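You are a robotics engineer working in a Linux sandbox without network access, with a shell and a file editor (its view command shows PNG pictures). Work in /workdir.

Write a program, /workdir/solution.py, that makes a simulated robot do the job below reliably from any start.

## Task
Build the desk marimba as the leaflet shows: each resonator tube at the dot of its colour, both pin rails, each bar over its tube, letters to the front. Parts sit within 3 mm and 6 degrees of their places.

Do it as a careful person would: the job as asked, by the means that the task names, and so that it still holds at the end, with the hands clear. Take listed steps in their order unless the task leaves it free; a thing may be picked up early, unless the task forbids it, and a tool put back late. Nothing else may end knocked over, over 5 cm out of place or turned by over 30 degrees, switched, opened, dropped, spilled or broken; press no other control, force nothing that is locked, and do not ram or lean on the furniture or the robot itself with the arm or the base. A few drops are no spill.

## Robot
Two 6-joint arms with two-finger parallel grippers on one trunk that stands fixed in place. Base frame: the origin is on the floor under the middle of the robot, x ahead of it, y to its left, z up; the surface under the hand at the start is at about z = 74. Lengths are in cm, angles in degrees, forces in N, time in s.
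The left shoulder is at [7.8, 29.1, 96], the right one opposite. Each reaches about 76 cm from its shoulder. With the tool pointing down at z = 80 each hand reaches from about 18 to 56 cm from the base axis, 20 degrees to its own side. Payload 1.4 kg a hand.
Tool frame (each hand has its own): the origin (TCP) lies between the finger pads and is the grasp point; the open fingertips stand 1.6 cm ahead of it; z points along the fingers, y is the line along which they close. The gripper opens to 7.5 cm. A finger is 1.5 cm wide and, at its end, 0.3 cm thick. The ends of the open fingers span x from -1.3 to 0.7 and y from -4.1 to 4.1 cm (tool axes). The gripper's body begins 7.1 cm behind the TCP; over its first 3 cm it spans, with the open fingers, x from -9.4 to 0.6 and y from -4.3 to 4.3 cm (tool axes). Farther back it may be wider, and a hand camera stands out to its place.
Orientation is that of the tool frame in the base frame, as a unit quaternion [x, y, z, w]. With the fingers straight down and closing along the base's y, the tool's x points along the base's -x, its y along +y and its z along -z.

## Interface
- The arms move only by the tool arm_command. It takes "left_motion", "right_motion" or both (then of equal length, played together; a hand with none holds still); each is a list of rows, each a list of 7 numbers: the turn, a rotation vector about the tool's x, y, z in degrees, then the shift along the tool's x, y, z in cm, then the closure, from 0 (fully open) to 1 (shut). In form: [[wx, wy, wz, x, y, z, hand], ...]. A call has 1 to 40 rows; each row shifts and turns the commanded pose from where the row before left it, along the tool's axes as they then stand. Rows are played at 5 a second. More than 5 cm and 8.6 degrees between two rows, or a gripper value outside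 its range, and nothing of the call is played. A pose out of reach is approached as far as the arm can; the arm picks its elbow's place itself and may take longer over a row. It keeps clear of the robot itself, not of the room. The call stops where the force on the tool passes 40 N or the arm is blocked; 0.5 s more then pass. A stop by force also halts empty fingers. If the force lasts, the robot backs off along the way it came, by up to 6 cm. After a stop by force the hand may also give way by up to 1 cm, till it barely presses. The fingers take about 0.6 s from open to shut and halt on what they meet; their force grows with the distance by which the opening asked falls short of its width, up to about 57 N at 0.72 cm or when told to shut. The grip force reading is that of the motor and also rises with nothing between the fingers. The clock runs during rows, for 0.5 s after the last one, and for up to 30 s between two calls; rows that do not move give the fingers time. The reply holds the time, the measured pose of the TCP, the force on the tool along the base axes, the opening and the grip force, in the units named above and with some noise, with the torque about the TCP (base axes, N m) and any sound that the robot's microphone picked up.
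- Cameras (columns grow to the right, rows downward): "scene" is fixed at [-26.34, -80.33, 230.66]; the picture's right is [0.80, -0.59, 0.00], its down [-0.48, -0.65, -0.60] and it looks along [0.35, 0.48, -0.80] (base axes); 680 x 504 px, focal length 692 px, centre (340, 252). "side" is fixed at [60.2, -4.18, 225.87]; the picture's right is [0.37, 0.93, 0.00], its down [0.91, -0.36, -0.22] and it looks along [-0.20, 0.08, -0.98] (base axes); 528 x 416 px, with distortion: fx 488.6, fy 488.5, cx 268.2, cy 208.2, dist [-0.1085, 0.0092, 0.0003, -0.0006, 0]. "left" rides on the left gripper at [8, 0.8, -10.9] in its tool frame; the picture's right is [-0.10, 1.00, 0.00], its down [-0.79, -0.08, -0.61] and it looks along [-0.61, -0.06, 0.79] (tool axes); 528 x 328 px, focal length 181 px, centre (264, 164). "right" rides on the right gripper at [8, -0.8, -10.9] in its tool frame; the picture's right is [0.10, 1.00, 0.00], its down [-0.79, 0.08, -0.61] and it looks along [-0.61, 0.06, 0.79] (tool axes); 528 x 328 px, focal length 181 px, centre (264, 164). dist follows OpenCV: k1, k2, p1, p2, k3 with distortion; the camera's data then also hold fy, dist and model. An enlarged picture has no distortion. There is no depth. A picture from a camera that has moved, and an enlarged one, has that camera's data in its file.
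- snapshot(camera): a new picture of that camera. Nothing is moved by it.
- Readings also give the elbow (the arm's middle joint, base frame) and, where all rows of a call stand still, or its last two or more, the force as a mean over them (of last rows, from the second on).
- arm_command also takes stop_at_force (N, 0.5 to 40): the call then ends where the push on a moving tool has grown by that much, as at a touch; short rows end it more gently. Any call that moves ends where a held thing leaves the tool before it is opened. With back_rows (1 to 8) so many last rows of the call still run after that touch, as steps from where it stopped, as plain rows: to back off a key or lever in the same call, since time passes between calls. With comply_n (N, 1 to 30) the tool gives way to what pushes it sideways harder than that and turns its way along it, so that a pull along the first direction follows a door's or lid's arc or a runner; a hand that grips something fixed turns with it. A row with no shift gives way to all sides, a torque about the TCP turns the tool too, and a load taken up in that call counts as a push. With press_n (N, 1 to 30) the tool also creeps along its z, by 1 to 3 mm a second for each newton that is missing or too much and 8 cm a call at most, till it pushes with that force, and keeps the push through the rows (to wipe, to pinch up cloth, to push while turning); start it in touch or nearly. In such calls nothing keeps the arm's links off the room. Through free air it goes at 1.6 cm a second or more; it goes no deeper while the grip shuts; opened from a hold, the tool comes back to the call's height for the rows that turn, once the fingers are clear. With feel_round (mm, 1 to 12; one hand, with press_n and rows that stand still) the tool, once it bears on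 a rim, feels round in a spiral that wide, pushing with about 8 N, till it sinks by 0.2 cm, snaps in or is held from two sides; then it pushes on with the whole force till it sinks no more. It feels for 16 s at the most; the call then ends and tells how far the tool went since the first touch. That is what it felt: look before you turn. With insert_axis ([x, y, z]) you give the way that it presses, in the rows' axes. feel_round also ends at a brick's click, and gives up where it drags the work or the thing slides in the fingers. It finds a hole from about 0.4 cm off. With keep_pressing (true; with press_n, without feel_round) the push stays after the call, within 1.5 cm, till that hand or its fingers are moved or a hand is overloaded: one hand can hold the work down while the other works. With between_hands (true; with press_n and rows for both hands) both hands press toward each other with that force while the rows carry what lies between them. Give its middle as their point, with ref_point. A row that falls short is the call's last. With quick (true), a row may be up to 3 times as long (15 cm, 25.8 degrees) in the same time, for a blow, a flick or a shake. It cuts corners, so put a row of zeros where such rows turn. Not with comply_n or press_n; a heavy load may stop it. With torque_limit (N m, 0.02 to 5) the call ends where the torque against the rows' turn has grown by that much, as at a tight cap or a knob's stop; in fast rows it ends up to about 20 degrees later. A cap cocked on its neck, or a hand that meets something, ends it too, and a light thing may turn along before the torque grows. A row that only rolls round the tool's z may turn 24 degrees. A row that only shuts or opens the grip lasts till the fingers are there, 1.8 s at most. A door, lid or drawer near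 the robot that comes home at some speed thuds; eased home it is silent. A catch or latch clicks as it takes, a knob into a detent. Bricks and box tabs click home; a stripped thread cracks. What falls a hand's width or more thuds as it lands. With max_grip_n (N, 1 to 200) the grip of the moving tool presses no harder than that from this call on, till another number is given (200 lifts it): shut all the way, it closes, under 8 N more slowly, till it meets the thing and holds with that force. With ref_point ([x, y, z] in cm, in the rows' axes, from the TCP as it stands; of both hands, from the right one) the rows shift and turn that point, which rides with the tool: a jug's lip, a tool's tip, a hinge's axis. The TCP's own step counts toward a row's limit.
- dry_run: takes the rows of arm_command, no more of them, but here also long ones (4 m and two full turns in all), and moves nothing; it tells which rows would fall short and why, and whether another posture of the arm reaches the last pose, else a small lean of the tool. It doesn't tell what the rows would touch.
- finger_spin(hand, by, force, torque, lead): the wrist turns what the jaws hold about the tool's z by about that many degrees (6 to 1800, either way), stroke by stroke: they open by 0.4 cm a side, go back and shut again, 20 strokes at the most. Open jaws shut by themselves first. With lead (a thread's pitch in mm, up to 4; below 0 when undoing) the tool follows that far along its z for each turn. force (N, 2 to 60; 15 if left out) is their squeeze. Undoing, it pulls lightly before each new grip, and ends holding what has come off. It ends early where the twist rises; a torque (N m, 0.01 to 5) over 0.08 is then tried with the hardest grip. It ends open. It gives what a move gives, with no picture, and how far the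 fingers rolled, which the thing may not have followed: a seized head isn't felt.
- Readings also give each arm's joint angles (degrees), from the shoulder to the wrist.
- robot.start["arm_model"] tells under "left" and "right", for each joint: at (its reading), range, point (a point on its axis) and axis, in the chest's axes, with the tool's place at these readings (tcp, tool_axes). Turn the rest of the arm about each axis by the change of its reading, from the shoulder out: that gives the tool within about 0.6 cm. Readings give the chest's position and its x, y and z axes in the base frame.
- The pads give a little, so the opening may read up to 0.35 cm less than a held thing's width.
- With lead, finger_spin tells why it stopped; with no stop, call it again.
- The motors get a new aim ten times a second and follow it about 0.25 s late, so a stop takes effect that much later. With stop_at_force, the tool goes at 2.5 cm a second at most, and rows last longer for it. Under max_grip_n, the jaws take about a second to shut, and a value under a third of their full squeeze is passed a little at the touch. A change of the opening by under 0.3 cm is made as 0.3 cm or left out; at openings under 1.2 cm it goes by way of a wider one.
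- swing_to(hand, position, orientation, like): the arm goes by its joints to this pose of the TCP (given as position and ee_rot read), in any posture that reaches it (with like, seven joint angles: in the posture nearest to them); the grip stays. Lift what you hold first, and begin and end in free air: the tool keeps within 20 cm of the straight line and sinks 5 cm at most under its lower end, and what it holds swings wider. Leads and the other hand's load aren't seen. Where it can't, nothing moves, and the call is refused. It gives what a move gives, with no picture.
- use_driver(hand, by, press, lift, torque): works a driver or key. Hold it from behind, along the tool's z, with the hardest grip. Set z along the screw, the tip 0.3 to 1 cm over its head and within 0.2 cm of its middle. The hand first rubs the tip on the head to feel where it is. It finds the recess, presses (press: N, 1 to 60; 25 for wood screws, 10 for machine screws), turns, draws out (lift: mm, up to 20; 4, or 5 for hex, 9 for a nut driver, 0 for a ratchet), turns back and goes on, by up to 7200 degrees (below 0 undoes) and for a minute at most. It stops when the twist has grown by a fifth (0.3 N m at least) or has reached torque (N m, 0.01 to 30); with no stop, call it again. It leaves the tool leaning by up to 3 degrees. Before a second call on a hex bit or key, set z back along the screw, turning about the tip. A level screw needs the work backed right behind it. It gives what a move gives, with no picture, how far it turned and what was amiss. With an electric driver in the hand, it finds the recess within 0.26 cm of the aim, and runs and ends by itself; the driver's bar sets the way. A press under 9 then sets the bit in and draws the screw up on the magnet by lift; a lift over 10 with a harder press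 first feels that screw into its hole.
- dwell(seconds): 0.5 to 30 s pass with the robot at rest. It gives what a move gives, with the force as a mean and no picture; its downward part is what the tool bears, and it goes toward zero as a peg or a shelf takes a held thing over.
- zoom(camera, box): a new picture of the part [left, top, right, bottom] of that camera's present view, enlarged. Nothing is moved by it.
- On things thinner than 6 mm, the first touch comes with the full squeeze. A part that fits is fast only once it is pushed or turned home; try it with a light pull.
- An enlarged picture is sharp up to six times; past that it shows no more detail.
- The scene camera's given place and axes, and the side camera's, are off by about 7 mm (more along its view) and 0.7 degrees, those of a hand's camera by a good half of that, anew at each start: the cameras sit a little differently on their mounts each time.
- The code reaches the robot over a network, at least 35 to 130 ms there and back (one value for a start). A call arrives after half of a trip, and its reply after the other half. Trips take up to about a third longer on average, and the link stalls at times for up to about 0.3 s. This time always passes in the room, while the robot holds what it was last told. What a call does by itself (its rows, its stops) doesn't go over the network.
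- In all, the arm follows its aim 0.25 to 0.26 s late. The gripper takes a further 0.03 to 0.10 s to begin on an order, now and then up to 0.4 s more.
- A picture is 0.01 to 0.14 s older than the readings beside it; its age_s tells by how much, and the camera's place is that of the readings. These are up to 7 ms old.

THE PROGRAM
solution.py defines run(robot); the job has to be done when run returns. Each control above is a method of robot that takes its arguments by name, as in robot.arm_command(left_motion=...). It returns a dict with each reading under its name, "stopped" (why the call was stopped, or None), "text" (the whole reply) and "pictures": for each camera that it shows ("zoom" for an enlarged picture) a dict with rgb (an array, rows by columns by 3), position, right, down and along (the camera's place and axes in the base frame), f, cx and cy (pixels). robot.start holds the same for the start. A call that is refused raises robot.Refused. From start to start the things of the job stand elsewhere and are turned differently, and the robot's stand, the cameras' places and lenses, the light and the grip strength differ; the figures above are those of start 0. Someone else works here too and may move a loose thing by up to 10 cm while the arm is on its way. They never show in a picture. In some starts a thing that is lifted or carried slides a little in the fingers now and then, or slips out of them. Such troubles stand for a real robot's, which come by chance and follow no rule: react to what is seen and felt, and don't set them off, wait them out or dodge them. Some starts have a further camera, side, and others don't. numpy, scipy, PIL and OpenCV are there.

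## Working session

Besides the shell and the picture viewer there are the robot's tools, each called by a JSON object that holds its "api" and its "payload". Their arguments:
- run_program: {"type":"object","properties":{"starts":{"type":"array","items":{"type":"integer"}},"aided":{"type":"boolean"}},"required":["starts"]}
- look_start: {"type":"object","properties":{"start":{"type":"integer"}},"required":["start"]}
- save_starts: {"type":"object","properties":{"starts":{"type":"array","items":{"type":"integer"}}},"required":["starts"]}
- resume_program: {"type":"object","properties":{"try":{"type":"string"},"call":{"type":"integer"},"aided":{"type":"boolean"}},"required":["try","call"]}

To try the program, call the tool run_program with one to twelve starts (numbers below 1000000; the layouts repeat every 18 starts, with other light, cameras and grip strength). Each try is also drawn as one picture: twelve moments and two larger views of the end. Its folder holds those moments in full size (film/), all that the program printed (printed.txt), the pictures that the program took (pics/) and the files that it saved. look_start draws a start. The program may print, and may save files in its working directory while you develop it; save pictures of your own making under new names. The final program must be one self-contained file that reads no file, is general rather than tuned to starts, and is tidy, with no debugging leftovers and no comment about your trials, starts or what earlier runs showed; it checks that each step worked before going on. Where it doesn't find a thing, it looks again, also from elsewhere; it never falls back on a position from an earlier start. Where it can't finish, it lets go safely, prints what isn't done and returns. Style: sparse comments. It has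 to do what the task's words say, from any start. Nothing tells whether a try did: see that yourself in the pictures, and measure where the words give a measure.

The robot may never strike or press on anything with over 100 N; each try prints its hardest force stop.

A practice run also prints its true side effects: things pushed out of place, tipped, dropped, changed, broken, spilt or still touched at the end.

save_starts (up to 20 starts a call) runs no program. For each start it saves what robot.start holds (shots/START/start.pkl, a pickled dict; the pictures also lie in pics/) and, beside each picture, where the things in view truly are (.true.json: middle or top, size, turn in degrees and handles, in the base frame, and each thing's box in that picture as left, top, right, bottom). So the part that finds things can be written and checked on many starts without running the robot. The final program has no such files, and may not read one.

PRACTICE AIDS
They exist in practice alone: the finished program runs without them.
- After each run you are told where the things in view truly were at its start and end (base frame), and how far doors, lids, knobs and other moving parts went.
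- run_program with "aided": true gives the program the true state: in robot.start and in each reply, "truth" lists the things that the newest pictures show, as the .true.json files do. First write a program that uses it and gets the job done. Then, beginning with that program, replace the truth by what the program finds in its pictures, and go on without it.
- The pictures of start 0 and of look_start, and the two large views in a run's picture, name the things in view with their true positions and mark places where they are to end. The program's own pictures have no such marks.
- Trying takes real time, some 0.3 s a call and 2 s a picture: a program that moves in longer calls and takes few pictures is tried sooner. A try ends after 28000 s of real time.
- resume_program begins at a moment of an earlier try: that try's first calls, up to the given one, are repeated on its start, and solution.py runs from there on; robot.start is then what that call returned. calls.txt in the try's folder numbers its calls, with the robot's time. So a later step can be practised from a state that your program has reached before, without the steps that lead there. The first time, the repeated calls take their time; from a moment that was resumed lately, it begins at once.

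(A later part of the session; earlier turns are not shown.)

{"api": "run_program", "payload": {"starts": [212,213,214,215,216,217,4021,5237,6410,7789,8166,9352]}}

```text
start 212: the program ran to its end; ended at 1020 s after 672 calls; force stops 0; side effects: none; picture: runs/025_start212/film.png
truly, at the start (base frame, cm): marimba frame middle [49.2, 8.9, 78.9], turned -97.0 degrees; resonator tube middle [41.7, 48.1, 77.7], turned -67.0 degrees; tone bar middle [48.4, -21.7, 74.7], turned -87.0 degrees; resonator tube middle [33.6, -21.1, 77.2], turned -102.0 degrees; tone bar middle [52.9, 39.2, 74.7], turned -90.0 degrees; resonator tube middle [32.3, 33.4, 76.8], turned -102.0 degrees; tone bar middle [58.4, 47.0, 74.7], turned -93.0 degrees; resonator tube middle [33.0, -38.3, 76.6], turned -84.0 degrees; tone bar middle [46.8, -38.0, 74.7], turned -115.0 degrees; resonator tube middle [31.8, 51.4, 76.3], turned -66.0 degrees; tone bar middle [49.7, -15.3, 74.7], turned -92.0 degrees; resonator tube middle [31.5, -13.8, 76.0], turned -100.0 degrees; tone bar middle [53.0, 57.4, 74.7], turned -70.0 degrees; resonator tube middle [35.3, 39.8, 75.7], turned -103.0 degrees; tone bar middle [51.0, 32.3, 74.7], turned -96.0 degrees; resonator tube middle [28.6, -29.9, 75.6], turned -89.0 degrees
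truly, at the end (base frame, cm): marimba frame middle [49.2, 8.9, 78.9], turned -97.0 degrees; resonator tube middle [50.9, 23.2, 79.1], turned -161.0 degrees; tone bar middle [50.9, 23.3, 84.4], turned -97.0 degrees; resonator tube middle [50.3, 19.0, 79.6], turned -113.0 degrees; tone bar middle [50.4, 19.2, 84.4], turned -97.0 degrees; resonator tube middle [49.9, 15.0, 80.0], turned -174.0 degrees; tone bar middle [50.0, 15.1, 84.4], turned -97.0 degrees; resonator tube middle [49.5, 10.9, 80.1], turned 15.0 degrees; tone bar middle [49.5, 11.1, 84.4], turned -97.0 degrees; resonator tube middle [49.0, 6.9, 80.5], turned -179.0 degrees; tone bar middle [49.0, 7.0, 84.4], turned -97.0 degrees; resonator tube middle [48.5, 2.8, 80.8], turned -112.0 degrees; tone bar middle [48.6, 2.8, 84.4], turned -97.0 degrees; resonator tube middle [48.0, -1.2, 81.0], turned 162.0 degrees; tone bar middle [48.1, -1.2, 84.4], turned -97.0 degrees; resonator tube middle [47.7, -5.4, 81.2], turned 20.0 degrees
The marimba is built.

start 213: the program ran to its end; ended at 1303 s after 836 calls; force stops 0; side effects: none; picture: runs/025_start213/film.png
truly, at the start (base frame, cm): marimba frame middle [50.5, 10.4, 78.9], turned 102.0 degrees; resonator tube middle [36.7, 53.2, 77.7], turned -97.0 degrees; tone bar middle [50.3, -20.7, 74.7], turned -86.0 degrees; resonator tube middle [29.4, -22.0, 77.2], turned -86.0 degrees; tone bar middle [45.2, 40.3, 74.7], turned -94.0 degrees; resonator tube middle [30.8, 33.6, 76.8], turned -105.0 degrees; tone bar middle [44.6, 46.1, 74.7], turned -89.0 degrees; resonator tube middle [29.3, -38.9, 76.6], turned -87.0 degrees; tone bar middle [42.7, -36.1, 74.7], turned -114.0 degrees; resonator tube middle [28.6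, 51.3, 76.3], turned -63.0 degrees; tone bar middle [44.5, -12.9, 74.7], turned -92.0 degrees; resonator tube middle [31.6, -15.3, 76.0], turned -87.0 degrees; tone bar middle [50.1, 56.3, 74.7], turned -75.0 degrees; resonator tube middle [24.2, 35.8, 75.7], turned -112.0 degrees; tone bar middle [44.5, 33.5, 74.7], turned -90.0 degrees; resonator tube middle [23.9, -22.5, 75.6], turned -90.0 degrees
truly, at the end (base frame, cm): marimba frame middle [50.5, 10.4, 78.9], turned 102.0 degrees; resonator tube middle [53.7, -3.5, 79.1], turned -166.0 degrees; tone bar middle [53.7, -3.7, 84.4], turned 102.0 degrees; resonator tube middle [52.8, 0.4, 79.6], turned -76.0 degrees; tone bar middle [52.8, 0.3, 84.4], turned 102.0 degrees; resonator tube middle [51.8, 4.5, 80.0], turned 156.0 degrees; tone bar middle [51.9, 4.3, 84.4], turned 102.0 degrees; resonator tube middle [50.9, 8.5, 80.1], turned -40.0 degrees; tone bar middle [51.1, 8.3, 84.4], turned 102.0 degrees; resonator tube middle [50.1, 12.5, 80.5], turned -167.0 degrees; tone bar middle [50.1, 12.3, 84.4], turned 102.0 degrees; resonator tube middle [49.1, 16.5, 80.8], turned -77.0 degrees; tone bar middle [49.2, 16.3, 84.4], turned 102.0 degrees; resonator tube middle [48.3, 20.5, 81.0], turned 107.0 degrees; tone bar middle [48.3, 20.3, 84.4], turned 102.0 degrees; resonator tube middle [47.5, 24.5, 81.2], turned -159.0 degrees
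rear rail: the rear rail slipped out
pink bar: the pink bar slipped out
The marimba is built.

start 214: the program ran to its end; ended at 1094 s after 754 calls; force stops 0; side effects: none; picture: runs/025_start214/film.png
truly, at the start (base frame, cm): marimba frame middle [43.2, 16.1, 78.9], turned -84.0 degrees; resonator tube middle [27.1, 52.5, 77.7], turned -94.0 degrees; tone bar middle [46.0, -16.5, 74.7], turned -88.0 degrees; resonator tube middle [29.6, -7.8, 77.2], turned -74.0 degrees; tone bar middle [38.7, 44.2, 74.7], turned -88.0 degrees; resonator tube middle [20.1, 36.8, 76.8], turned -115.0 degrees; tone bar middle [44.7, 50.2, 74.7], turned -85.0 degrees; resonator tube middle [23.6, -29.8, 76.6], turned -71.0 degrees; tone bar middle [42.2, -31.6, 74.7], turned -97.0 degrees; resonator tube middle [22.5, 59.3, 76.3], turned -124.0 degrees; tone bar middle [44.8, -8.7, 74.7], turned -92.0 degrees; resonator tube middle [22.8, -9.8, 76.0], turned -66.0 degrees; tone bar middle [36.3, 62.6, 74.7], turned -107.0 degrees; resonator tube middle [23.1, 45.0, 75.7], turned -102.0 degrees; tone bar middle [39.5, 38.5, 74.7], turned -90.0 degrees; resonator tube middle [28.4, -20.9, 75.6], turned -100.0 degrees
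truly, at the end (base frame, cm): marimba frame middle [43.2, 16.1, 78.9], turned -84.0 degrees; resonator tube middle [41.7, 30.4, 79.1], turned 170.0 degrees; tone bar middle [41.7, 30.5, 84.4], turned -84.0 degrees; resonator tube middle [42.2, 26.3, 79.6], turned -72.0 degrees; tone bar middle [42.1, 26.4, 84.4], turned -84.0 degrees; resonator tube middle [42.7, 22.2, 80.0], turned -165.0 degrees; tone bar middle [42.5, 22.3, 84.4], turned -84.0 degrees; resonator tube middle [43.0, 18.2, 80.1], turned 7.0 degrees; tone bar middle [43.0, 18.3, 84.4], turned -84.0 degrees; resonator tube middle [43.3, 14.1, 80.5], turned 116.0 degrees; tone bar middle [43.4, 14.2, 84.4], turned -84.0 degrees; resonator tube middle [43.9, 10.0, 80.8], turned -85.0 degrees; tone bar middle [43.9, 10.0, 84.4], turned -85.0 degrees; resonator tube middle [44.3, 5.9, 81.0], turned -151.0 degrees; tone bar middle [44.3, 6.0, 84.4], turned -84.0 degrees; resonator tube middle [44.8, 1.7, 81.2], turned -82.0 degrees
red bar: the red bar slipped out
blue bar: the blue bar slipped out
pink bar: the pink bar slipped out
pink bar: the pink bar slipped out
The marimba is built.

start 215: the program ran to its end; ended at 935 s after 682 calls; force stops 0; side effects: none; picture: runs/025_start215/film.png
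truly, at the start (base frame, cm): marimba frame middle [48.8, -5.3, 78.9], turned -92.0 degrees; resonator tube middle [30.4, 31.7, 77.7], turned -93.0 degrees; tone bar middle [48.6, -35.4, 74.7], turned -96.0 degrees; resonator tube middle [33.3, -36.3, 77.2], turned -53.0 degrees; tone bar middle [53.4, 24.2, 74.7], turned -88.0 degrees; resonator tube middle [35.5, 18.4, 76.8], turned -67.0 degrees; tone bar middle [50.2, 31.2, 74.7], turned -92.0 degrees; resonator tube middle [39.7, -54.3, 76.6], turned -77.0 degrees; tone bar middle [57.4, -51.5, 74.7], turned -106.0 degrees; resonator tube middle [35.7, 39.6, 76.3], turned -69.0 degrees; tone bar middle [50.0, -27.7, 74.7], turned -91.0 degrees; resonator tube middle [36.9, -27.3, 76.0], turned -88.0 degrees; tone bar middle [56.1, 41.0, 74.7], turned -64.0 degrees; resonator tube middle [27.5, 23.2, 75.7], turned -91.0 degrees; tone bar middle [49.6, 17.3, 74.7], turned -93.0 degrees; resonator tube middle [34.8, -42.4, 75.6], turned -91.0 degrees
truly, at the end (base frame, cm): marimba frame middle [48.8, -5.3, 78.9], turned -92.0 degrees; resonator tube middle [49.3, 9.1, 79.1], turned -157.0 degrees; tone bar middle [49.1, 9.2, 84.4], turned -92.0 degrees; resonator tube middle [49.2, 5.0, 79.6], turned 53.0 degrees; tone bar middle [49.1, 5.1, 84.4], turned -92.0 degrees; resonator tube middle [49.1, 0.9, 80.0], turned -110.0 degrees; tone bar middle [49.0, 1.0, 84.4], turned -92.0 degrees; resonator tube middle [48.8, -3.3, 80.1], turned 18.0 degrees; tone bar middle [48.8, -3.1, 84.4], turned -92.0 degrees; resonator tube middle [48.8, -7.3, 80.5], turned -154.0 degrees; tone bar middle [48.7, -7.2, 84.4], turned -92.0 degrees; resonator tube middle [48.5, -11.5, 80.8], turned -24.0 degrees; tone bar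 middle [48.5, -11.3, 84.4], turned -92.0 degrees; resonator tube middle [48.5, -15.6, 81.0], turned -90.0 degrees; tone bar middle [48.4, -15.4, 84.4], turned -92.0 degrees; resonator tube middle [48.5, -19.8, 81.2], turned 13.0 degrees
The marimba is built.

start 216: the program ran to its end; ended at 1377 s after 841 calls; force stops 0; side effects: none; picture: runs/025_start216/film.png
truly, at the start (base frame, cm): marimba frame middle [44.8, 10.1, 78.9], turned 86.0 degrees; resonator tube middle [17.8, 45.5, 77.7], turned -97.0 degrees; tone bar middle [39.0, -20.8, 74.7], turned -90.0 degrees; resonator tube middle [32.1, -14.3, 77.2], turned -78.0 degrees; tone bar middle [38.1, 40.0, 74.7], turned -89.0 degrees; resonator tube middle [23.5, 33.5, 76.8], turned -90.0 degrees; tone bar middle [42.7, 45.8, 74.7], turned -88.0 degrees; resonator tube middle [30.9, -30.7, 76.6], turned -103.0 degrees; tone bar middle [39.7, -38.0, 74.7], turned -97.0 degrees; resonator tube middle [21.6, 53.2, 76.3], turned -123.0 degrees; tone bar middle [45.3, -14.0, 74.7], turned -84.0 degrees; resonator tube middle [20.8, -16.0, 76.0], turned -78.0 degrees; tone bar middle [43.2, 55.6, 74.7], turned -77.0 degrees; resonator tube middle [25.9, 45.8, 75.7], turned -69.0 degrees; tone bar middle [35.2, 34.6, 74.7], turned -90.0 degrees; resonator tube middle [19.5, -24.7, 75.6], turned -95.0 degrees
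truly, at the end (base frame, cm): marimba frame middle [44.8, 10.1, 78.9], turned 86.0 degrees; resonator tube middle [43.9, -4.1, 79.1], turned 106.0 degrees; tone bar middle [43.8, -4.3, 84.4], turned 86.0 degrees; resonator tube middle [44.2, -0.1, 79.6], turned -44.0 degrees; tone bar middle [44.2, -0.2, 84.4], turned 86.0 degrees; resonator tube middle [44.3, 4.1, 80.0], turned -141.0 degrees; tone bar middle [44.4, 3.9, 84.4], turned 86.0 degrees; resonator tube middle [44.7, 8.0, 80.1], turned -123.0 degrees; tone bar middle [44.7, 7.9, 84.4], turned 86.0 degrees; resonator tube middle [44.9, 12.3, 80.5], turned 91.0 degrees; tone bar middle [45.0, 12.0, 84.4], turned 86.0 degrees; resonator tube middle [45.2, 16.4, 80.8], turned -169.0 degrees; tone bar middle [45.2, 16.1, 84.4], turned 86.0 degrees; resonator tube middle [45.5, 20.4, 81.0], turned -82.0 degrees; tone bar middle [45.4, 20.2, 84.4], turned 86.0 degrees; resonator tube middle [45.8, 24.5, 81.2], turned -151.0 degrees
purple bar: the purple bar is not where it was
purple bar: the purple bar is not where it was
The marimba is built.

start 217: the program ran to its end; ended at 868 s after 649 calls; force stops 0; side effects: none; picture: runs/025_start217/film.png
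truly, at the start (base frame, cm): marimba frame middle [47.0, 4.7, 78.9], turned -93.0 degrees; resonator tube middle [34.9, 47.9, 77.7], turned -92.0 degrees; tone bar middle [45.9, -26.4, 74.7], turned -86.0 degrees; resonator tube middle [22.9, -17.6, 77.2], turned -100.0 degrees; tone bar middle [46.2, 33.7, 74.7], turned -89.0 degrees; resonator tube middle [25.4, 28.5, 76.8], turned -107.0 degrees; tone bar middle [47.2, 41.1, 74.7], turned -90.0 degrees; resonator tube middle [23.8, -41.7, 76.6], turned -65.0 degrees; tone bar middle [44.8, -41.0, 74.7], turned -79.0 degrees; resonator tube middle [30.8, 40.6, 76.3], turned -75.0 degrees; tone bar middle [44.2, -18.5, 74.7], turned -95.0 degrees; resonator tube middle [31.2, -21.3, 76.0], turned -74.0 degrees; tone bar middle [48.3, 48.2, 74.7], turned -87.0 degrees; resonator tube middle [32.7, 28.0, 75.7], turned -100.0 degrees; tone bar middle [44.5, 28.5, 74.7], turned -90.0 degrees; resonator tube middle [26.8, -34.7, 75.6], turned -102.0 degrees
truly, at the end (base frame, cm): marimba frame middle [47.0, 4.7, 78.9], turned -93.0 degrees; resonator tube middle [47.6, 19.1, 79.1], turned 174.0 degrees; tone bar middle [47.6, 19.2, 84.4], turned -93.0 degrees; resonator tube middle [47.4, 15.1, 79.6], turned -96.0 degrees; tone bar middle [47.5, 15.1, 84.4], turned -93.0 degrees; resonator tube middle [47.2, 10.9, 80.0], turned 153.0 degrees; tone bar middle [47.2, 11.0, 84.4], turned -93.0 degrees; resonator tube middle [46.9, 6.7, 80.1], turned 101.0 degrees; tone bar middle [47.0, 6.9, 84.4], turned -93.0 degrees; resonator tube middle [46.9, 2.7, 80.5], turned -159.0 degrees; tone bar middle [46.8, 2.8, 84.4], turned -93.0 degrees; resonator tube middle [46.6, -1.5, 80.8], turned -51.0 degrees; tone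 bar middle [46.7, -1.3, 84.4], turned -93.0 degrees; resonator tube middle [46.5, -5.5, 81.0], turned -156.0 degrees; tone bar middle [46.4, -5.4, 84.4], turned -93.0 degrees; resonator tube middle [46.3, -9.6, 81.2], turned 29.0 degrees
The marimba is built.

start 4021: the program ran to its end; ended at 1143 s after 694 calls; force stops 0; side effects: none; picture: runs/025_start4021/film.png
truly, at the start (base frame, cm): marimba frame middle [37.7, 1.0, 78.9], turned -90.0 degrees; resonator tube middle [23.0, 37.0, 77.7], turned -105.0 degrees; tone bar middle [47.7, -30.3, 74.7], turned -95.0 degrees; resonator tube middle [29.6, -30.0, 77.2], turned -83.0 degrees; tone bar middle [45.9, 28.9, 74.7], turned -91.0 degrees; resonator tube middle [22.2, 23.5, 76.8], turned -102.0 degrees; tone bar middle [38.8, 35.4, 74.7], turned -88.0 degrees; resonator tube middle [22.3, -44.4, 76.6], turned -77.0 degrees; tone bar middle [36.6, -44.2, 74.7], turned -99.0 degrees; resonator tube middle [19.3, 45.9, 76.3], turned -60.0 degrees; tone bar middle [36.7, -22.9, 74.7], turned -89.0 degrees; resonator tube middle [18.5, -24.2, 76.0], turned -95.0 degrees; tone bar middle [41.1, 46.4, 74.7], turned -122.0 degrees; resonator tube middle [24.6, 30.2, 75.7], turned -125.0 degrees; tone bar middle [38.6, 23.3, 74.7], turned -91.0 degrees; resonator tube middle [21.1, -38.1, 75.6], turned -65.0 degrees
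truly, at the end (base frame, cm): marimba frame middle [37.6, 1.0, 78.9], turned -90.0 degrees; resonator tube middle [37.4, 15.4, 79.1], turned -164.0 degrees; tone bar middle [47.7, -30.3, 74.7], turned -95.0 degrees; resonator tube middle [37.6, 11.2, 79.6], turned -124.0 degrees; tone bar middle [45.9, 28.9, 74.7], turned -91.0 degrees; resonator tube middle [37.6, 7.0, 80.0], turned 163.0 degrees; tone bar middle [38.8, 35.4, 74.7], turned -88.0 degrees; resonator tube middle [37.7, 3.0, 80.1], turned 2.0 degrees; tone bar middle [36.6, -44.2, 74.7], turned -99.0 degrees; resonator tube middle [37.6, -1.0, 80.5], turned -148.0 degrees; tone bar middle [36.7, -22.9, 74.7], turned -89.0 degrees; resonator tube middle [37.8, -5.1, 80.8], turned -146.0 degrees; tone bar middle [41.1, 46.4, 74.7], turned -122.0 degrees; resonator tube middle [37.7, -9.2, 81.0], turned 95.0 degrees; tone bar middle [38.6, 23.3, 74.7], turned -91.0 degrees; resonator tube middle [37.8, -13.4, 81.2], turned -30.0 degrees
red tube: the red tube does not go in
front rail: the front rail is not where it was
front rail: the front rail is not where it was
front rail: the front rail is not where it was
front rail: no way to take the front rail to its place
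front rail: no way to take the front rail to its place
front rail: no way to take the front rail to its place
Stopped: a step of the leaflet could not be finished
Not in place: front rail, red bar, orange bar, yellow bar, green bar, teal bar, blue bar, purple bar, pink bar

start 5237: the program ran to its end; ended at 976 s after 690 calls; force stops 0; side effects: none; picture: runs/025_start5237/film.png
truly, at the start (base frame, cm): marimba frame middle [48.8, -5.3, 78.9], turned -92.0 degrees; resonator tube middle [30.4, 31.7, 77.7], turned -93.0 degrees; tone bar middle [48.6, -35.4, 74.7], turned -96.0 degrees; resonator tube middle [33.3, -36.3, 77.2], turned -53.0 degrees; tone bar middle [53.4, 24.2, 74.7], turned -88.0 degrees; resonator tube middle [35.5, 18.4, 76.8], turned -67.0 degrees; tone bar middle [50.2, 31.2, 74.7], turned -92.0 degrees; resonator tube middle [39.7, -54.3, 76.6], turned -77.0 degrees; tone bar middle [57.4, -51.5, 74.7], turned -106.0 degrees; resonator tube middle [35.7, 39.6, 76.3], turned -69.0 degrees; tone bar middle [50.0, -27.7, 74.7], turned -91.0 degrees; resonator tube middle [36.9, -27.3, 76.0], turned -88.0 degrees; tone bar middle [56.1, 41.0, 74.7], turned -64.0 degrees; resonator tube middle [27.5, 23.2, 75.7], turned -91.0 degrees; tone bar middle [49.6, 17.3, 74.7], turned -93.0 degrees; resonator tube middle [34.8, -42.4, 75.6], turned -91.0 degrees
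truly, at the end (base frame, cm): marimba frame middle [48.8, -5.3, 78.9], turned -92.0 degrees; resonator tube middle [49.3, 9.0, 79.1], turned -158.0 degrees; tone bar middle [49.2, 9.2, 84.4], turned -92.0 degrees; resonator tube middle [49.2, 5.0, 79.6], turned 14.0 degrees; tone bar middle [49.2, 5.1, 84.4], turned -92.0 degrees; resonator tube middle [49.1, 1.0, 80.0], turned -109.0 degrees; tone bar middle [49.0, 1.0, 84.4], turned -92.0 degrees; resonator tube middle [48.9, -3.3, 80.1], turned 31.0 degrees; tone bar middle [48.8, -3.1, 84.4], turned -92.0 degrees; resonator tube middle [48.7, -7.3, 80.5], turned -154.0 degrees; tone bar middle [48.8, -7.2, 84.4], turned -92.0 degrees; resonator tube middle [48.5, -11.5, 80.8], turned -30.0 degrees; tone bar middle [48.6, -11.3, 84.4], turned -92.0 degrees; resonator tube middle [48.5, -15.6, 81.0], turned -90.0 degrees; tone bar middle [48.4, -15.4, 84.4], turned -92.0 degrees; resonator tube middle [48.3, -19.7, 81.2], turned 4.0 degrees
The marimba is built.

start 6410: the program ran to its end; ended at 966 s after 688 calls; force stops 0; side effects: none; picture: runs/025_start6410/film.png
truly, at the start (base frame, cm): marimba frame middle [47.3, -4.7, 78.9], turned -90.0 degrees; resonator tube middle [30.7, 31.5, 77.7], turned -95.0 degrees; tone bar middle [56.5, -36.2, 74.7], turned -93.0 degrees; resonator tube middle [28.0, -30.2, 77.2], turned -76.0 degrees; tone bar middle [51.7, 25.0, 74.7], turned -94.0 degrees; resonator tube middle [38.5, 18.0, 76.8], turned -84.0 degrees; tone bar middle [49.3, 31.7, 74.7], turned -90.0 degrees; resonator tube middle [39.3, -55.1, 76.6], turned -58.0 degrees; tone bar middle [59.6, -50.7, 74.7], turned -89.0 degrees; resonator tube middle [30.5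, 37.3, 76.3], turned -60.0 degrees; tone bar middle [51.5, -28.1, 74.7], turned -98.0 degrees; resonator tube middle [34.6, -32.8, 76.0], turned -109.0 degrees; tone bar middle [47.1, 39.6, 74.7], turned -109.0 degrees; resonator tube middle [29.6, 21.7, 75.7], turned -94.0 degrees; tone bar middle [54.1, 19.1, 74.7], turned -90.0 degrees; resonator tube middle [34.2, -41.2, 75.6], turned -96.0 degrees
truly, at the end (base frame, cm): marimba frame middle [47.3, -4.7, 78.9], turned -90.0 degrees; resonator tube middle [47.3, 9.7, 79.1], turned -157.0 degrees; tone bar middle [47.1, 9.7, 84.4], turned -90.0 degrees; resonator tube middle [47.2, 5.5, 79.6], turned 44.0 degrees; tone bar middle [47.3, 5.7, 84.4], turned -90.0 degrees; resonator tube middle [47.2, 1.4, 80.0], turned -104.0 degrees; tone bar middle [47.3, 1.6, 84.4], turned -90.0 degrees; resonator tube middle [47.3, -2.8, 80.1], turned 46.0 degrees; tone bar middle [47.4, -2.5, 84.4], turned -90.0 degrees; resonator tube middle [47.4, -6.9, 80.5], turned -172.0 degrees; tone bar middle [47.4, -6.6, 84.4], turned -90.0 degrees; resonator tube middle [47.4, -11.0, 80.8], turned -25.0 degrees; tone bar middle [47.4, -10.7, 84.4], turned -90.0 degrees; resonator tube middle [47.4, -15.0, 81.0], turned -85.0 degrees; tone bar middle [47.3, -14.8, 84.4], turned -90.0 degrees; resonator tube middle [47.3, -19.1, 81.2], turned 4.0 degrees
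The marimba is built.

start 7789: the program ran to its end; ended at 935 s after 684 calls; force stops 0; side effects: none; picture: runs/025_start7789/film.png
truly, at the start (base frame, cm): marimba frame middle [39.8, 9.8, 78.9], turned -94.0 degrees; resonator tube middle [21.0, 47.4, 77.7], turned -89.0 degrees; tone bar middle [44.1, -21.1, 74.7], turned -85.0 degrees; resonator tube middle [27.4, -21.2, 77.2], turned -91.0 degrees; tone bar middle [40.0, 39.0, 74.7], turned -88.0 degrees; resonator tube middle [19.5, 30.5, 76.8], turned -104.0 degrees; tone bar middle [37.5, 46.5, 74.7], turned -94.0 degrees; resonator tube middle [28.0, -38.5, 76.6], turned -112.0 degrees; tone bar middle [47.8, -33.5, 74.7], turned -94.0 degrees; resonator tube middle [18.0, 54.4, 76.3], turned -103.0 degrees; tone bar middle [48.2, -13.8, 74.7], turned -94.0 degrees; resonator tube middle [32.1, -14.5, 76.0], turned -82.0 degrees; tone bar middle [37.4, 55.0, 74.7], turned -73.0 degrees; resonator tube middle [22.5, 37.5, 75.7], turned -76.0 degrees; tone bar middle [39.5, 33.5, 74.7], turned -90.0 degrees; resonator tube middle [20.0, -25.9, 75.6], turned -127.0 degrees
truly, at the end (base frame, cm): marimba frame middle [39.8, 9.8, 78.9], turned -94.0 degrees; resonator tube middle [40.9, 24.2, 79.1], turned 153.0 degrees; tone bar middle [40.8, 24.3, 84.4], turned -94.0 degrees; resonator tube middle [40.6, 20.1, 79.6], turned -125.0 degrees; tone bar middle [40.6, 20.2, 84.4], turned -94.0 degrees; resonator tube middle [40.3, 15.9, 80.0], turned -175.0 degrees; tone bar middle [40.3, 16.1, 84.4], turned -94.0 degrees; resonator tube middle [40.0, 11.8, 80.1], turned 2.0 degrees; tone bar middle [39.9, 12.0, 84.4], turned -94.0 degrees; resonator tube middle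 [39.7, 7.8, 80.5], turned -151.0 degrees; tone bar middle [39.7, 7.9, 84.4], turned -94.0 degrees; resonator tube middle [39.3, 3.6, 80.8], turned -33.0 degrees; tone bar middle [39.4, 3.8, 84.4], turned -94.0 degrees; resonator tube middle [39.0, -0.4, 81.0], turned -119.0 degrees; tone bar middle [39.1, -0.3, 84.4], turned -94.0 degrees; resonator tube middle [38.7, -4.4, 81.2], turned 180.0 degrees
orange bar: the orange bar slipped out
orange bar: the orange bar slipped out
The marimba is built.

start 8166: the program ran to its end; ended at 963 s after 702 calls; force stops 0; side effects: none; picture: runs/025_start8166/film.png
truly, at the start (base frame, cm): marimba frame middle [47.9, -0.7, 78.9], turned -87.0 degrees; resonator tube middle [23.9, 36.3, 77.7], turned -86.0 degrees; tone bar middle [45.5, -31.1, 74.7], turned -85.0 degrees; resonator tube middle [23.0, -22.6, 77.2], turned -80.0 degrees; tone bar middle [44.3, 29.7, 74.7], turned -93.0 degrees; resonator tube middle [30.0, 22.8, 76.8], turned -70.0 degrees; tone bar middle [42.7, 35.8, 74.7], turned -91.0 degrees; resonator tube middle [33.4, -44.5, 76.6], turned -70.0 degrees; tone bar middle [47.6, -45.3, 74.7], turned -103.0 degrees; resonator tube middle [32.3, 42.2, 76.3], turned -79.0 degrees; tone bar middle [50.0, -23.3, 74.7], turned -89.0 degrees; resonator tube middle [35.4, -20.7, 76.0], turned -106.0 degrees; tone bar middle [45.9, 43.7, 74.7], turned -86.0 degrees; resonator tube middle [26.7, 29.5, 75.7], turned -114.0 degrees; tone bar middle [48.6, 23.8, 74.7], turned -93.0 degrees; resonator tube middle [30.4, -38.0, 75.6], turned -83.0 degrees
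truly, at the end (base frame, cm): marimba frame middle [47.9, -0.7, 78.9], turned -87.0 degrees; resonator tube middle [47.1, 13.7, 79.1], turned 153.0 degrees; tone bar middle [47.0, 13.8, 84.4], turned -87.0 degrees; resonator tube middle [47.4, 9.6, 79.6], turned -32.0 degrees; tone bar middle [47.4, 9.7, 84.4], turned -87.0 degrees; resonator tube middle [47.6, 5.5, 80.0], turned -84.0 degrees; tone bar middle [47.6, 5.6, 84.4], turned -87.0 degrees; resonator tube middle [47.9, 1.5, 80.1], turned 18.0 degrees; tone bar middle [47.8, 1.5, 84.4], turned -87.0 degrees; resonator tube middle [48.1, -2.7, 80.5], turned -173.0 degrees; tone bar middle [48.0, -2.6, 84.4], turned -87.0 degrees; resonator tube middle [48.3, -6.8, 80.8], turned -150.0 degrees; tone bar middle [48.1, -6.7, 84.4], turned -87.0 degrees; resonator tube middle [48.5, -11.0, 81.0], turned 116.0 degrees; tone bar middle [48.5, -10.8, 84.4], turned -87.0 degrees; resonator tube middle [48.7, -15.1, 81.2], turned 31.0 degrees
The marimba is built.

start 9352: the program ran to its end; ended at 1092 s after 762 calls; force stops 0; side effects: none; picture: runs/025_start9352/film.png
truly, at the start (base frame, cm): marimba frame middle [48.6, -0.5, 78.9], turned -84.0 degrees; resonator tube middle [34.5, 33.7, 77.7], turned -95.0 degrees; tone bar middle [42.7, -31.3, 74.7], turned -94.0 degrees; resonator tube middle [22.8, -24.1, 77.2], turned -84.0 degrees; tone bar middle [48.6, 30.0, 74.7], turned -91.0 degrees; resonator tube middle [34.0, 25.5, 76.8], turned -94.0 degrees; tone bar middle [49.2, 36.3, 74.7], turned -89.0 degrees; resonator tube middle [27.9, -48.1, 76.6], turned -124.0 degrees; tone bar middle [48.1, -44.1, 74.7], turned -79.0 degrees; resonator tube middle [24.8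, 42.1, 76.3], turned -126.0 degrees; tone bar middle [42.6, -23.3, 74.7], turned -89.0 degrees; resonator tube middle [28.6, -24.7, 76.0], turned -102.0 degrees; tone bar middle [49.8, 46.4, 74.7], turned -80.0 degrees; resonator tube middle [28.0, 24.6, 75.7], turned -96.0 degrees; tone bar middle [50.4, 22.6, 74.7], turned -89.0 degrees; resonator tube middle [25.5, -38.1, 75.6], turned -53.0 degrees
truly, at the end (base frame, cm): marimba frame middle [48.6, -0.5, 78.9], turned -84.0 degrees; resonator tube middle [47.0, 13.9, 79.1], turned -163.0 degrees; tone bar middle [47.0, 13.9, 84.4], turned -84.0 degrees; resonator tube middle [47.6, 9.7, 79.6], turned -120.0 degrees; tone bar middle [47.5, 9.8, 84.4], turned -84.0 degrees; resonator tube middle [48.0, 5.7, 80.0], turned -135.0 degrees; tone bar middle [48.0, 5.8, 84.4], turned -84.0 degrees; resonator tube middle [48.5, 1.5, 80.1], turned 4.0 degrees; tone bar middle [48.3, 1.7, 84.4], turned -84.0 degrees; resonator tube middle [48.9, -2.5, 80.5], turned 100.0 degrees; tone bar middle [48.8, -2.4, 84.4], turned -84.0 degrees; resonator tube middle [49.4, -6.6, 80.8], turned -88.0 degrees; tone bar middle [49.2, -6.4, 84.4], turned -84.0 degrees; resonator tube middle [49.7, -10.7, 81.0], turned -82.0 degrees; tone bar middle [49.7, -10.5, 84.4], turned -84.0 degrees; resonator tube middle [50.1, -14.8, 81.2], turned 89.0 degrees
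red bar: the red bar is not where it was
The marimba is built.
```

View /workdir/runs/025_start4021/film.png

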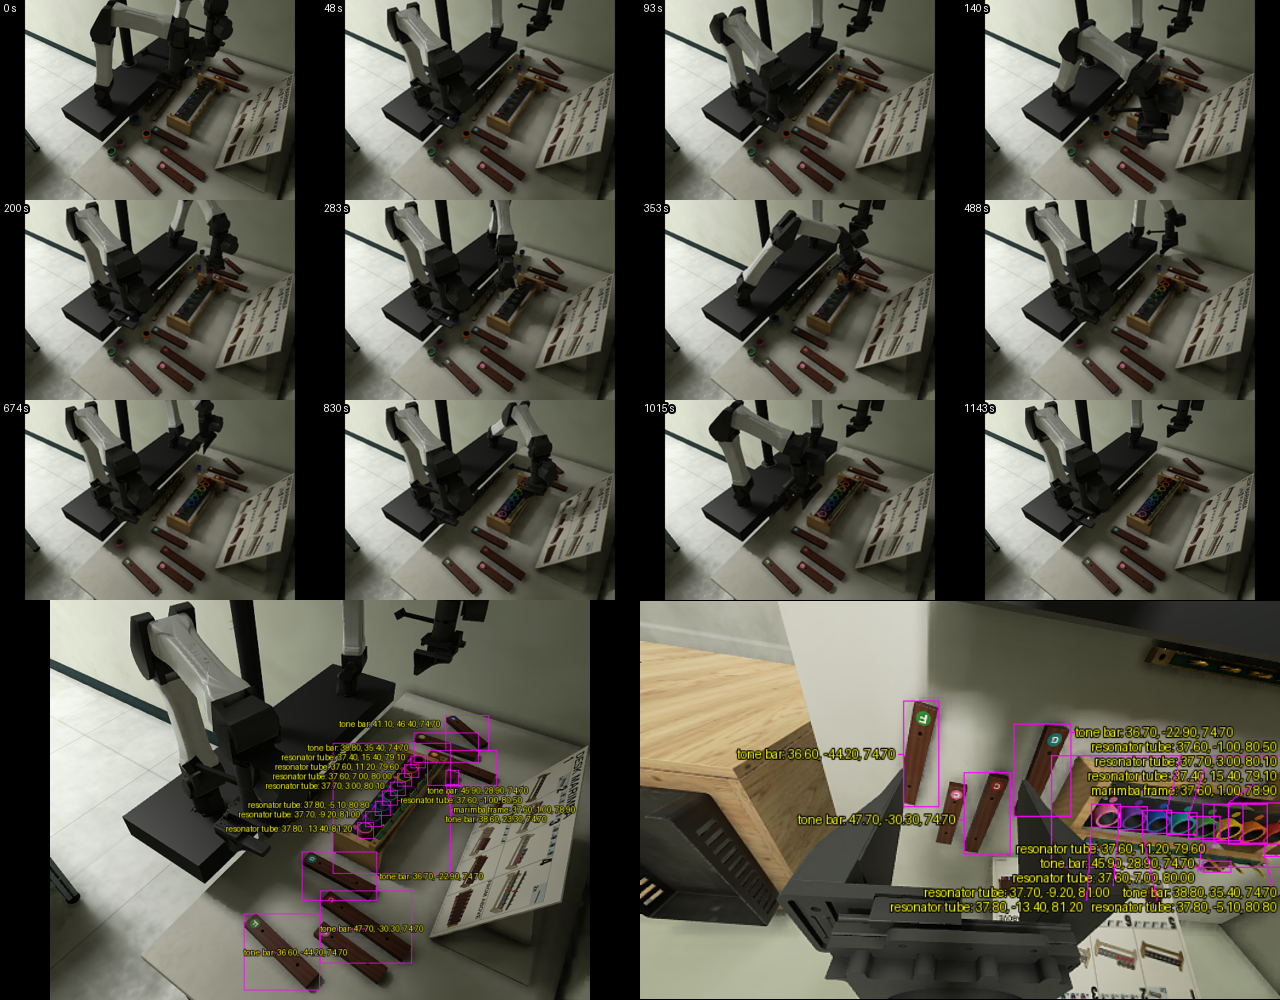

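```bash
cd /workdir && head -c 1500 runs/025_start4021/calls.txt; echo; cat dev/replay.py dev/data.py dev/calls.py dev/mont.py dev/debug.py dev/build.py; ls runs/025_start4021/pics | head; cat runs/025_start4021/pics/010*.json
```

```text
1 2.3 s arm_command
2 2.3 s snapshot
3 2.4 s zoom
4 4.8 s arm_command
5 4.8 s snapshot
6 4.9 s zoom
7 7.1 s arm_command
8 7.1 s snapshot
9 7.2 s zoom
10 9.0 s arm_command
11 9.0 s snapshot
12 9.1 s zoom
13 11.3 s arm_command
14 11.3 s snapshot
15 11.4 s zoom
16 13.8 s arm_command
17 13.8 s snapshot
18 13.9 s zoom
19 16.1 s arm_command
20 16.1 s snapshot
21 16.2 s zoom
22 18.0 s arm_command
23 18.0 s snapshot
24 18.1 s zoom
25 19.3 s arm_command
26 19.3 s snapshot
27 19.4 s zoom
28 19.4 s zoom
29 30.9 s arm_command
30 31.0 s snapshot
31 31.0 s zoom
32 31.1 s zoom
33 36.8 s arm_command
34 36.8 s snapshot
35 36.9 s zoom
36 37.0 s zoom
37 48.0 s arm_command
38 51.0 s arm_command
39 51.0 s snapshot
40 51.1 s zoom
41 51.1 s zoom
42 56.9 s arm_command
43 59.0 s arm_command
44 59.1 s snapshot
45 59.1 s zoom
46 59.2 s zoom
47 63.1 s arm_command
48 65.3 s arm_command
49 65.4 s snapshot
50 65.4 s zoom
51 65.5 s zoom
52 69.3 s arm_command
53 73.5 s arm_command
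54 73.6 s snapshot
55 73.6 s zoom
56 73.7 s zoom
57 78.5 s arm_command
58 82.7 s arm_command
59 82.8 s snapshot
60 82.8 s zoom
61 82.9 s zoom
62 87.3 s arm_command
63 88.9 s arm_command
64 89.0 s snapshot
65 89.0 s zoom
66 89.1 s zoom
67 91.3 s arm_command
68 92.9 s arm_command
69 93.0 s snapshot
70 93.0 s zoom
71 93.1 s zoom
72 95.8 s arm_command
73 98.8 s arm_command
74 98.9 s snapshot
75 98.9 s zoom
76 99.0 s zoom
77 110.1 s arm_command
78 113.0 s arm_command
79 113.1 s snapshot
80 113.2 s zoom
81 113.2 s zoom
82 117.3 s arm_com
"""replay.py RUN : runs the present solution.py on the recorded replies of that run (log in /tmp/replay)"""
import sys,glob,pickle,cv2,os
sys.path.insert(0,'/workdir')
def rundir(n):
    a=(str(n)+'_*').split('_'); return glob.glob(f'/workdir/runs/{int(a[0]):03d}_start{a[1]}')[0]
def pics(d): return sorted((f for f in glob.glob(d+'/pics/*.png') if not os.path.basename(f).startswith('000_')),key=lambda f:int(os.path.basename(f).split('_')[0]))
class Replay:
    class Refused(Exception): pass
    def __init__(s,n,upto=10**9):
        d=rundir(n); s.start,s.rec=pickle.load(open(d+'/rec.pkl','rb')); s.pics=pics(d); s.i=0; s.upto=upto
    def __getattr__(s,name):
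        def f(**k):
            if s.i>=min(len(s.rec),s.upto): raise SystemExit('end of record')
            n,k0,r=s.rec[s.i]; s.i+=1
            if n!=name: raise SystemExit(f'diverged at {s.i}: {name} vs {n}')
            for p in r['pictures'].values(): p['rgb']=cv2.imread(s.pics[p['number']])[:,:,::-1].copy()
            return r
        return f
if __name__=='__main__':
    import solution
    os.makedirs('/tmp/replay',exist_ok=True); os.chdir('/tmp/replay'); solution.run(Replay(sys.argv[1],*map(int,sys.argv[2:])))
"""helpers on recorded runs"""
import sys,pickle,cv2,numpy as np,functools,glob
sys.path[:0]=['/workdir','/workdir/dev']
from replay import rundir,pics
import solution as S
S.note_fit=lambda *a:None
class Run:
    def __init__(s,name):
        s.name=name; d=rundir(name); s.P=pics(d); s.F=pickle.load(open(d+'/fits.pkl','rb')); s.start,s.rec=pickle.load(open(d+'/rec.pkl','rb'))
        if int(name.split('_')[0])<=13:
            Q=S.planar(0,0,0,-90); cv=lambda L:[(k,p@Q if k[2]==S.FELT else p) for k,p in L]
            for f in s.F:
                f['others']=cv(f['others']); f['bodies']=f['bodies'][:1]+cv(f['bodies'][1:])
                if 'rail' in f['name']: f['pose']=f['pose']@Q
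        s.meta={p['number']:p for _,_,r in s.rec for p in r['pictures'].values()}
    def view(s,n,pose,white,hidden):
        v=S.View({**s.meta[n],'rgb':cv2.imread(s.P[n])[:,:,::-1]},pose,white)
        for h in hidden: cv2.fillConvexPoly(v.free,h,0)
        return v
    def views(s,f): return [s.view(*v) for v in f['views']]
    def at(s,call,name=''):
        c=min((f['call'] for f in s.F if name in f['name']),key=lambda c:abs(c-call))
        return [f for f in s.F if f['call']==c and name in f['name']]
    def desk(s,f):
        """the map as it was at that fit"""
        D=S.Desk(); body=next(b for b in [D.frame,*D.parts] if b.name==f['name']); used={body}
        def take(k):
            b=next(b for b in [D.frame,*D.parts] if S._KEY(b.solids)[1:]==k[1:] and b not in used); used.add(b); return b
        for k,p in f['others']: take(k).pose=p
        body.pose=f['pose']
        for k,p in f['bodies'][1:]:
            b=take(k); b.pose=f['pose']@p
        if D.frame.pose is not None:
            a,b=D.rails
            near=lambda x,y: x.pose is not None and np.linalg.norm((D.frame.pose@y.seat-x.pose)[:3,3])<.01
            if near(a,b) or near(b,a): a.pose,b.pose=b.pose,a.pose; body={a:b,b:a}.get(body,body)
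            for b in D.parts: b.seated=near(b,b)
        return D,body
def draw(v,bodies,others,sc=1,box=None,text=''):
    im=np.clip(v.rgb[...,::-1]*170,0,255).astype(np.uint8); im=(255*(im/255.)**.75).astype(np.uint8)
    ed=S.visible_edges(v,bodies,others); Q=v.project(ed.points); o=np.zeros(2)
    if box:
        c=(Q.min(0)+Q.max(0))/2; h=np.ptp(Q,axis=0).max()/2+8; sc=box/2/h; o=c-h
        im=cv2.warpAffine(im,np.array([[sc,0,(.5-o[0])*sc-.5],[0,sc,(.5-o[1])*sc-.5]]),(box,box),flags=cv2.INTER_CUBIC)
    else: im=cv2.resize(im,None,fx=sc,fy=sc,interpolation=cv2.INTER_CUBIC)
    if len(Q):
        off,su=S.match_edges(v,ed,3)
        for q,e,s in zip((Q-o)*sc,off,su):
            cv2.circle(im,(int((q[0]-.5)*16),int((q[1]-.5)*16)),16,(0,255,0) if s>.12 and abs(e)<1.2 else (0,255,255) if s>.12 else (0,0,255),-1,cv2.LINE_AA,4)
    cv2.putText(im,text,(3,12),0,.4,(255,255,0)); return im
def sheet(ims,cols):
    while len(ims)%cols: ims.append(ims[0]*0)
    cv2.imwrite('/tmp/a.png',np.vstack([np.hstack(ims[i:i+cols]) for i in range(0,len(ims),cols)]))
"""calls.py RUN call... : the call's rows and reply"""
import sys,pickle,numpy as np
sys.path[:0]=['/workdir','/workdir/dev']
from replay import rundir
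np.set_printoptions(precision=2,suppress=True,linewidth=200)
start,rec=pickle.load(open(rundir(sys.argv[1])+'/rec.pkl','rb'))
for c in map(int,sys.argv[2:]):
    n,k,r=rec[c-1]; hand=next((h for h in('left','right') if h+'_motion' in k),k.get('camera'))
    if n=='arm_command':
        rows=np.array(k[hand+'_motion']); print(c,hand,len(rows),'rows',*rows[:6])
    print(c,*[f"{a.split('_',1)[1]} {r[a]}" for a in r if a.startswith(hand+'_') and 'rot' not in a],'t',r['clock'],r['stopped'])
import sys
from PIL import Image, ImageDraw
# usage: mont.py out cols scale files...
out,cols,sc=sys.argv[1],int(sys.argv[2]),float(sys.argv[3]); fs=sys.argv[4:]
ims=[Image.open(f).convert('RGB') for f in fs]
ims=[i.resize((int(i.width*sc),int(i.height*sc)),Image.LANCZOS) if sc!=1 else i for i in ims]
w=max(i.width for i in ims);h=max(i.height for i in ims)
W=Image.new('RGB',(w*cols,h*((len(ims)+cols-1)//cols)))
for k,i in enumerate(ims):
    ImageDraw.Draw(i).text((3,3),'/'.join(fs[k].split('/')[-3::2]),fill=(255,255,0))
    W.paste(i,(w*(k%cols),h*(k//cols)))
W.save(out)


# ================= development only
import pickle, time, traceback, builtins
np.set_printoptions(precision=2, suppress=True, linewidth=250)
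_T0 = time.time(); _LOG = None; _REC = None; FITS = []; GO_ON = False; MAX_CALLS = 1400
def log(*a):
    if _LOG: builtins.print("%4d %4.0fs" % (len(_REC.rec), time.time() - _T0), *a, file=_LOG, flush=True)
def print(*a):
    log("!!", *a); builtins.print(*(str(x)[:90] if 'Traceback' not in str(x) and 'File' not in str(x) else x for x in a))
def show(p):
    R = p[:3, :3] @ DOWNWARD if p[2, 2] < -.3 else p[:3, :3]
    y, r, t = Rotation.from_matrix(R).as_euler("ZXY", degrees=True)
    return "(%.1f %.1f %.1f y%.0f t%.0f r%.0f)" % (*p[:3, 3], y, -t, r)
def log_map(job):
    log("map", *(f"{b.name} {show(b.pose)};" for b in job.desk.known()))
def note_fit(views, body, bodies, others, found):
    FITS.append(dict(call=len(_REC.rec), name=body.name, views=[(v.number, v.pose, v.white, v.hidden) for v in views],
                     bodies=[(_KEY(s), p) for s, p in bodies], others=[(_KEY(s), p) for s, p in others], pose=found.pose, q=found.quality, n=found.count))
def _KEY(s): return (len(s), int(s[0].material), int(s[1].material))
_view_init = View.__init__
def _vi(self, picture, pose, white, hidden=()):
    _view_init(self, picture, pose, white, hidden); self.number = picture.get("number"); self.white = white
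    self.hidden = [cv2.convexHull(np.clip(self.project(c), -1e4, 1e4).astype(np.int32)) for c in hidden]
View.__init__ = _vi
class Recorder:
    def __init__(s, robot):
        s.r = robot; s.start = robot.start; s.Refused = robot.Refused; s.rec = []; s.npic = 0
    def __getattr__(s, name):
        def f(**k):
            if len(s.rec) > MAX_CALLS: raise KeyboardInterrupt
            r = getattr(s.r, name)(**k)
            keep = {a: b for a, b in r.items() if a != "pictures"}; keep["pictures"] = {}
            for c, p in (r.get("pictures") or {}).items():
                p["number"] = s.npic; s.npic += 1; keep["pictures"][c] = {a: b for a, b in p.items() if a != "rgb"}
            s.rec.append((name, k, keep))
            for line in r["text"].splitlines():
                if any(w in line.lower() for w in ("sound", "heard", "thud", "short", "stopped", "leant", "struck")): log("TEXT", line[:250])
            return r
        return f
_run = run
def run(robot):
    global _LOG, _REC
    _LOG = open("log.txt", "w"); _REC = Recorder(robot)
    try:
        _run(_REC)
    except KeyboardInterrupt:
        print("CUT")
    except Exception:
        print(traceback.format_exc()[-700:])
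    finally:
        pickle.dump((robot.start, _REC.rec), open("rec.pkl", "wb")); pickle.dump(FITS, open("fits.pkl", "wb"))
        log("cpu", time.process_time())
import glob,sys,re
src=''.join(open(f).read().rstrip('\n')+'\n\n\n' for f in sorted(glob.glob('/workdir/src/*.py'))).rstrip('\n')+'\n'
if 'final' in sys.argv:
    src=''.join(l for l in src.splitlines(True) if not l.rstrip().endswith('#dbg'))
else:
    src+=open('/workdir/dev/debug.py').read()+'KINDS=%r\n'%([a for a in sys.argv[1:] if not a.endswith('.py')] or ['tube','rail','bar'],)
    for a in sys.argv[1:]:
        if a.endswith('.py'): src+=open(a).read()
open('/workdir/solution.py','w').write(src); compile(src,'s','exec'); print(src.count('\n'),'lines')
000_left.json
000_left.png
000_right.json
000_right.png
000_scene.json
000_scene.png
000_side.json
000_side.png
002_left.json
002_left.png
{"position": [19.1, 31.84, 106.88], "right": [0.0917, 0.9958, 0.0089], "down": [0.627, -0.0646, 0.7764], "along": [0.7737, -0.0656, -0.6302], "f": 504.0, "cx": 264.0, "cy": 200.1, "age_s": 0.017}
```

{"api": "save_starts", "payload": {"starts": [4021,13577,27311,48213,77102,91555,120034,183377,240911,301226,355019,417788,499321,560442,612907,688150,731264,802873,869930,955001]}}

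```text
shots/4021: start.pkl, pics/000_scene.true.json, pics/000_right.true.json, pics/000_left.true.json, pics/000_side.true.json
shots/13577: start.pkl, pics/000_scene.true.json, pics/000_right.true.json, pics/000_left.true.json, pics/000_side.true.json
shots/27311: start.pkl, pics/000_scene.true.json, pics/000_right.true.json, pics/000_left.true.json, pics/000_side.true.json
shots/48213: start.pkl, pics/000_scene.true.json, pics/000_right.true.json, pics/000_left.true.json, pics/000_side.true.json
shots/77102: start.pkl, pics/000_scene.true.json, pics/000_right.true.json, pics/000_left.true.json, pics/000_side.true.json
shots/91555: start.pkl, pics/000_scene.true.json, pics/000_right.true.json, pics/000_left.true.json, pics/000_side.true.json
shots/120034: start.pkl, pics/000_scene.true.json, pics/000_right.true.json, pics/000_left.true.json, pics/000_side.true.json
shots/183377: start.pkl, pics/000_scene.true.json, pics/000_right.true.json, pics/000_left.true.json, pics/000_side.true.json
shots/240911: start.pkl, pics/000_scene.true.json, pics/000_right.true.json, pics/000_left.true.json, pics/000_side.true.json
shots/301226: start.pkl, pics/000_scene.true.json, pics/000_right.true.json, pics/000_left.true.json, pics/000_side.true.json
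shots/355019: start.pkl, pics/000_scene.true.json, pics/000_right.true.json, pics/000_left.true.json, pics/000_side.true.json
shots/417788: start.pkl, pics/000_scene.true.json, pics/000_right.true.json, pics/000_left.true.json, pics/000_side.true.json
shots/499321: start.pkl, pics/000_scene.true.json, pics/000_right.true.json, pics/000_left.true.json, pics/000_side.true.json
shots/560442: start.pkl, pics/000_scene.true.json, pics/000_right.true.json, pics/000_left.true.json, pics/000_side.true.json
shots/612907: start.pkl, pics/000_scene.true.json, pics/000_right.true.json, pics/000_left.true.json, pics/000_side.true.json
shots/688150: start.pkl, pics/000_scene.true.json, pics/000_right.true.json, pics/000_left.true.json, pics/000_side.true.json
shots/731264: start.pkl, pics/000_scene.true.json, pics/000_right.true.json, pics/000_left.true.json, pics/000_side.true.json
shots/802873: start.pkl, pics/000_scene.true.json, pics/000_right.true.json, pics/000_left.true.json, pics/000_side.true.json
shots/869930: start.pkl, pics/000_scene.true.json, pics/000_right.true.json, pics/000_left.true.json, pics/000_side.true.json
shots/955001: start.pkl, pics/000_scene.true.json, pics/000_right.true.json, pics/000_left.true.json, pics/000_side.true.json
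```

```bash
cd /workdir && ls shots | wc -l; ls shots | sort -n | tr '\n' ' '; ls runs/025_start4021/pics/*.png | grep -v zoom | tail -42 | xargs -n1 basename | tr '\n' ' '; python3 dev/mont.py /tmp/a.png 3 1 $(ls runs/025_start4021/pics/*.png | grep -v zoom | tail -30 | head -12)
```

```text
38
0 1 2 3 4 5 6 7 8 9 10 11 12 13 14 15 16 17 4021 13577 27311 48213 77102 91555 120034 183377 240911 301226 355019 417788 499321 560442 612907 688150 731264 802873 869930 955001 375_left.png 410_right.png 411_right.png 415_right.png 424_right.png 504_left.png 506_left.png 515_left.png 538_right.png 540_right.png 548_right.png 590_left.png 594_left.png 596_left.png 607_left.png 633_left.png 638_right.png 642_left.png 648_right.png 652_right.png 653_right.png 658_right.png 662_right.png 667_right.png 671_right.png 672_right.png 677_right.png 681_right.png 682_right.png 688_right.png 692_right.png 696_right.png 701_left.png 707_left.png 712_left.png 717_left.png 721_left.png 726_left.png 731_left.png 736_left.png 740_left.png 746_left.png 
```

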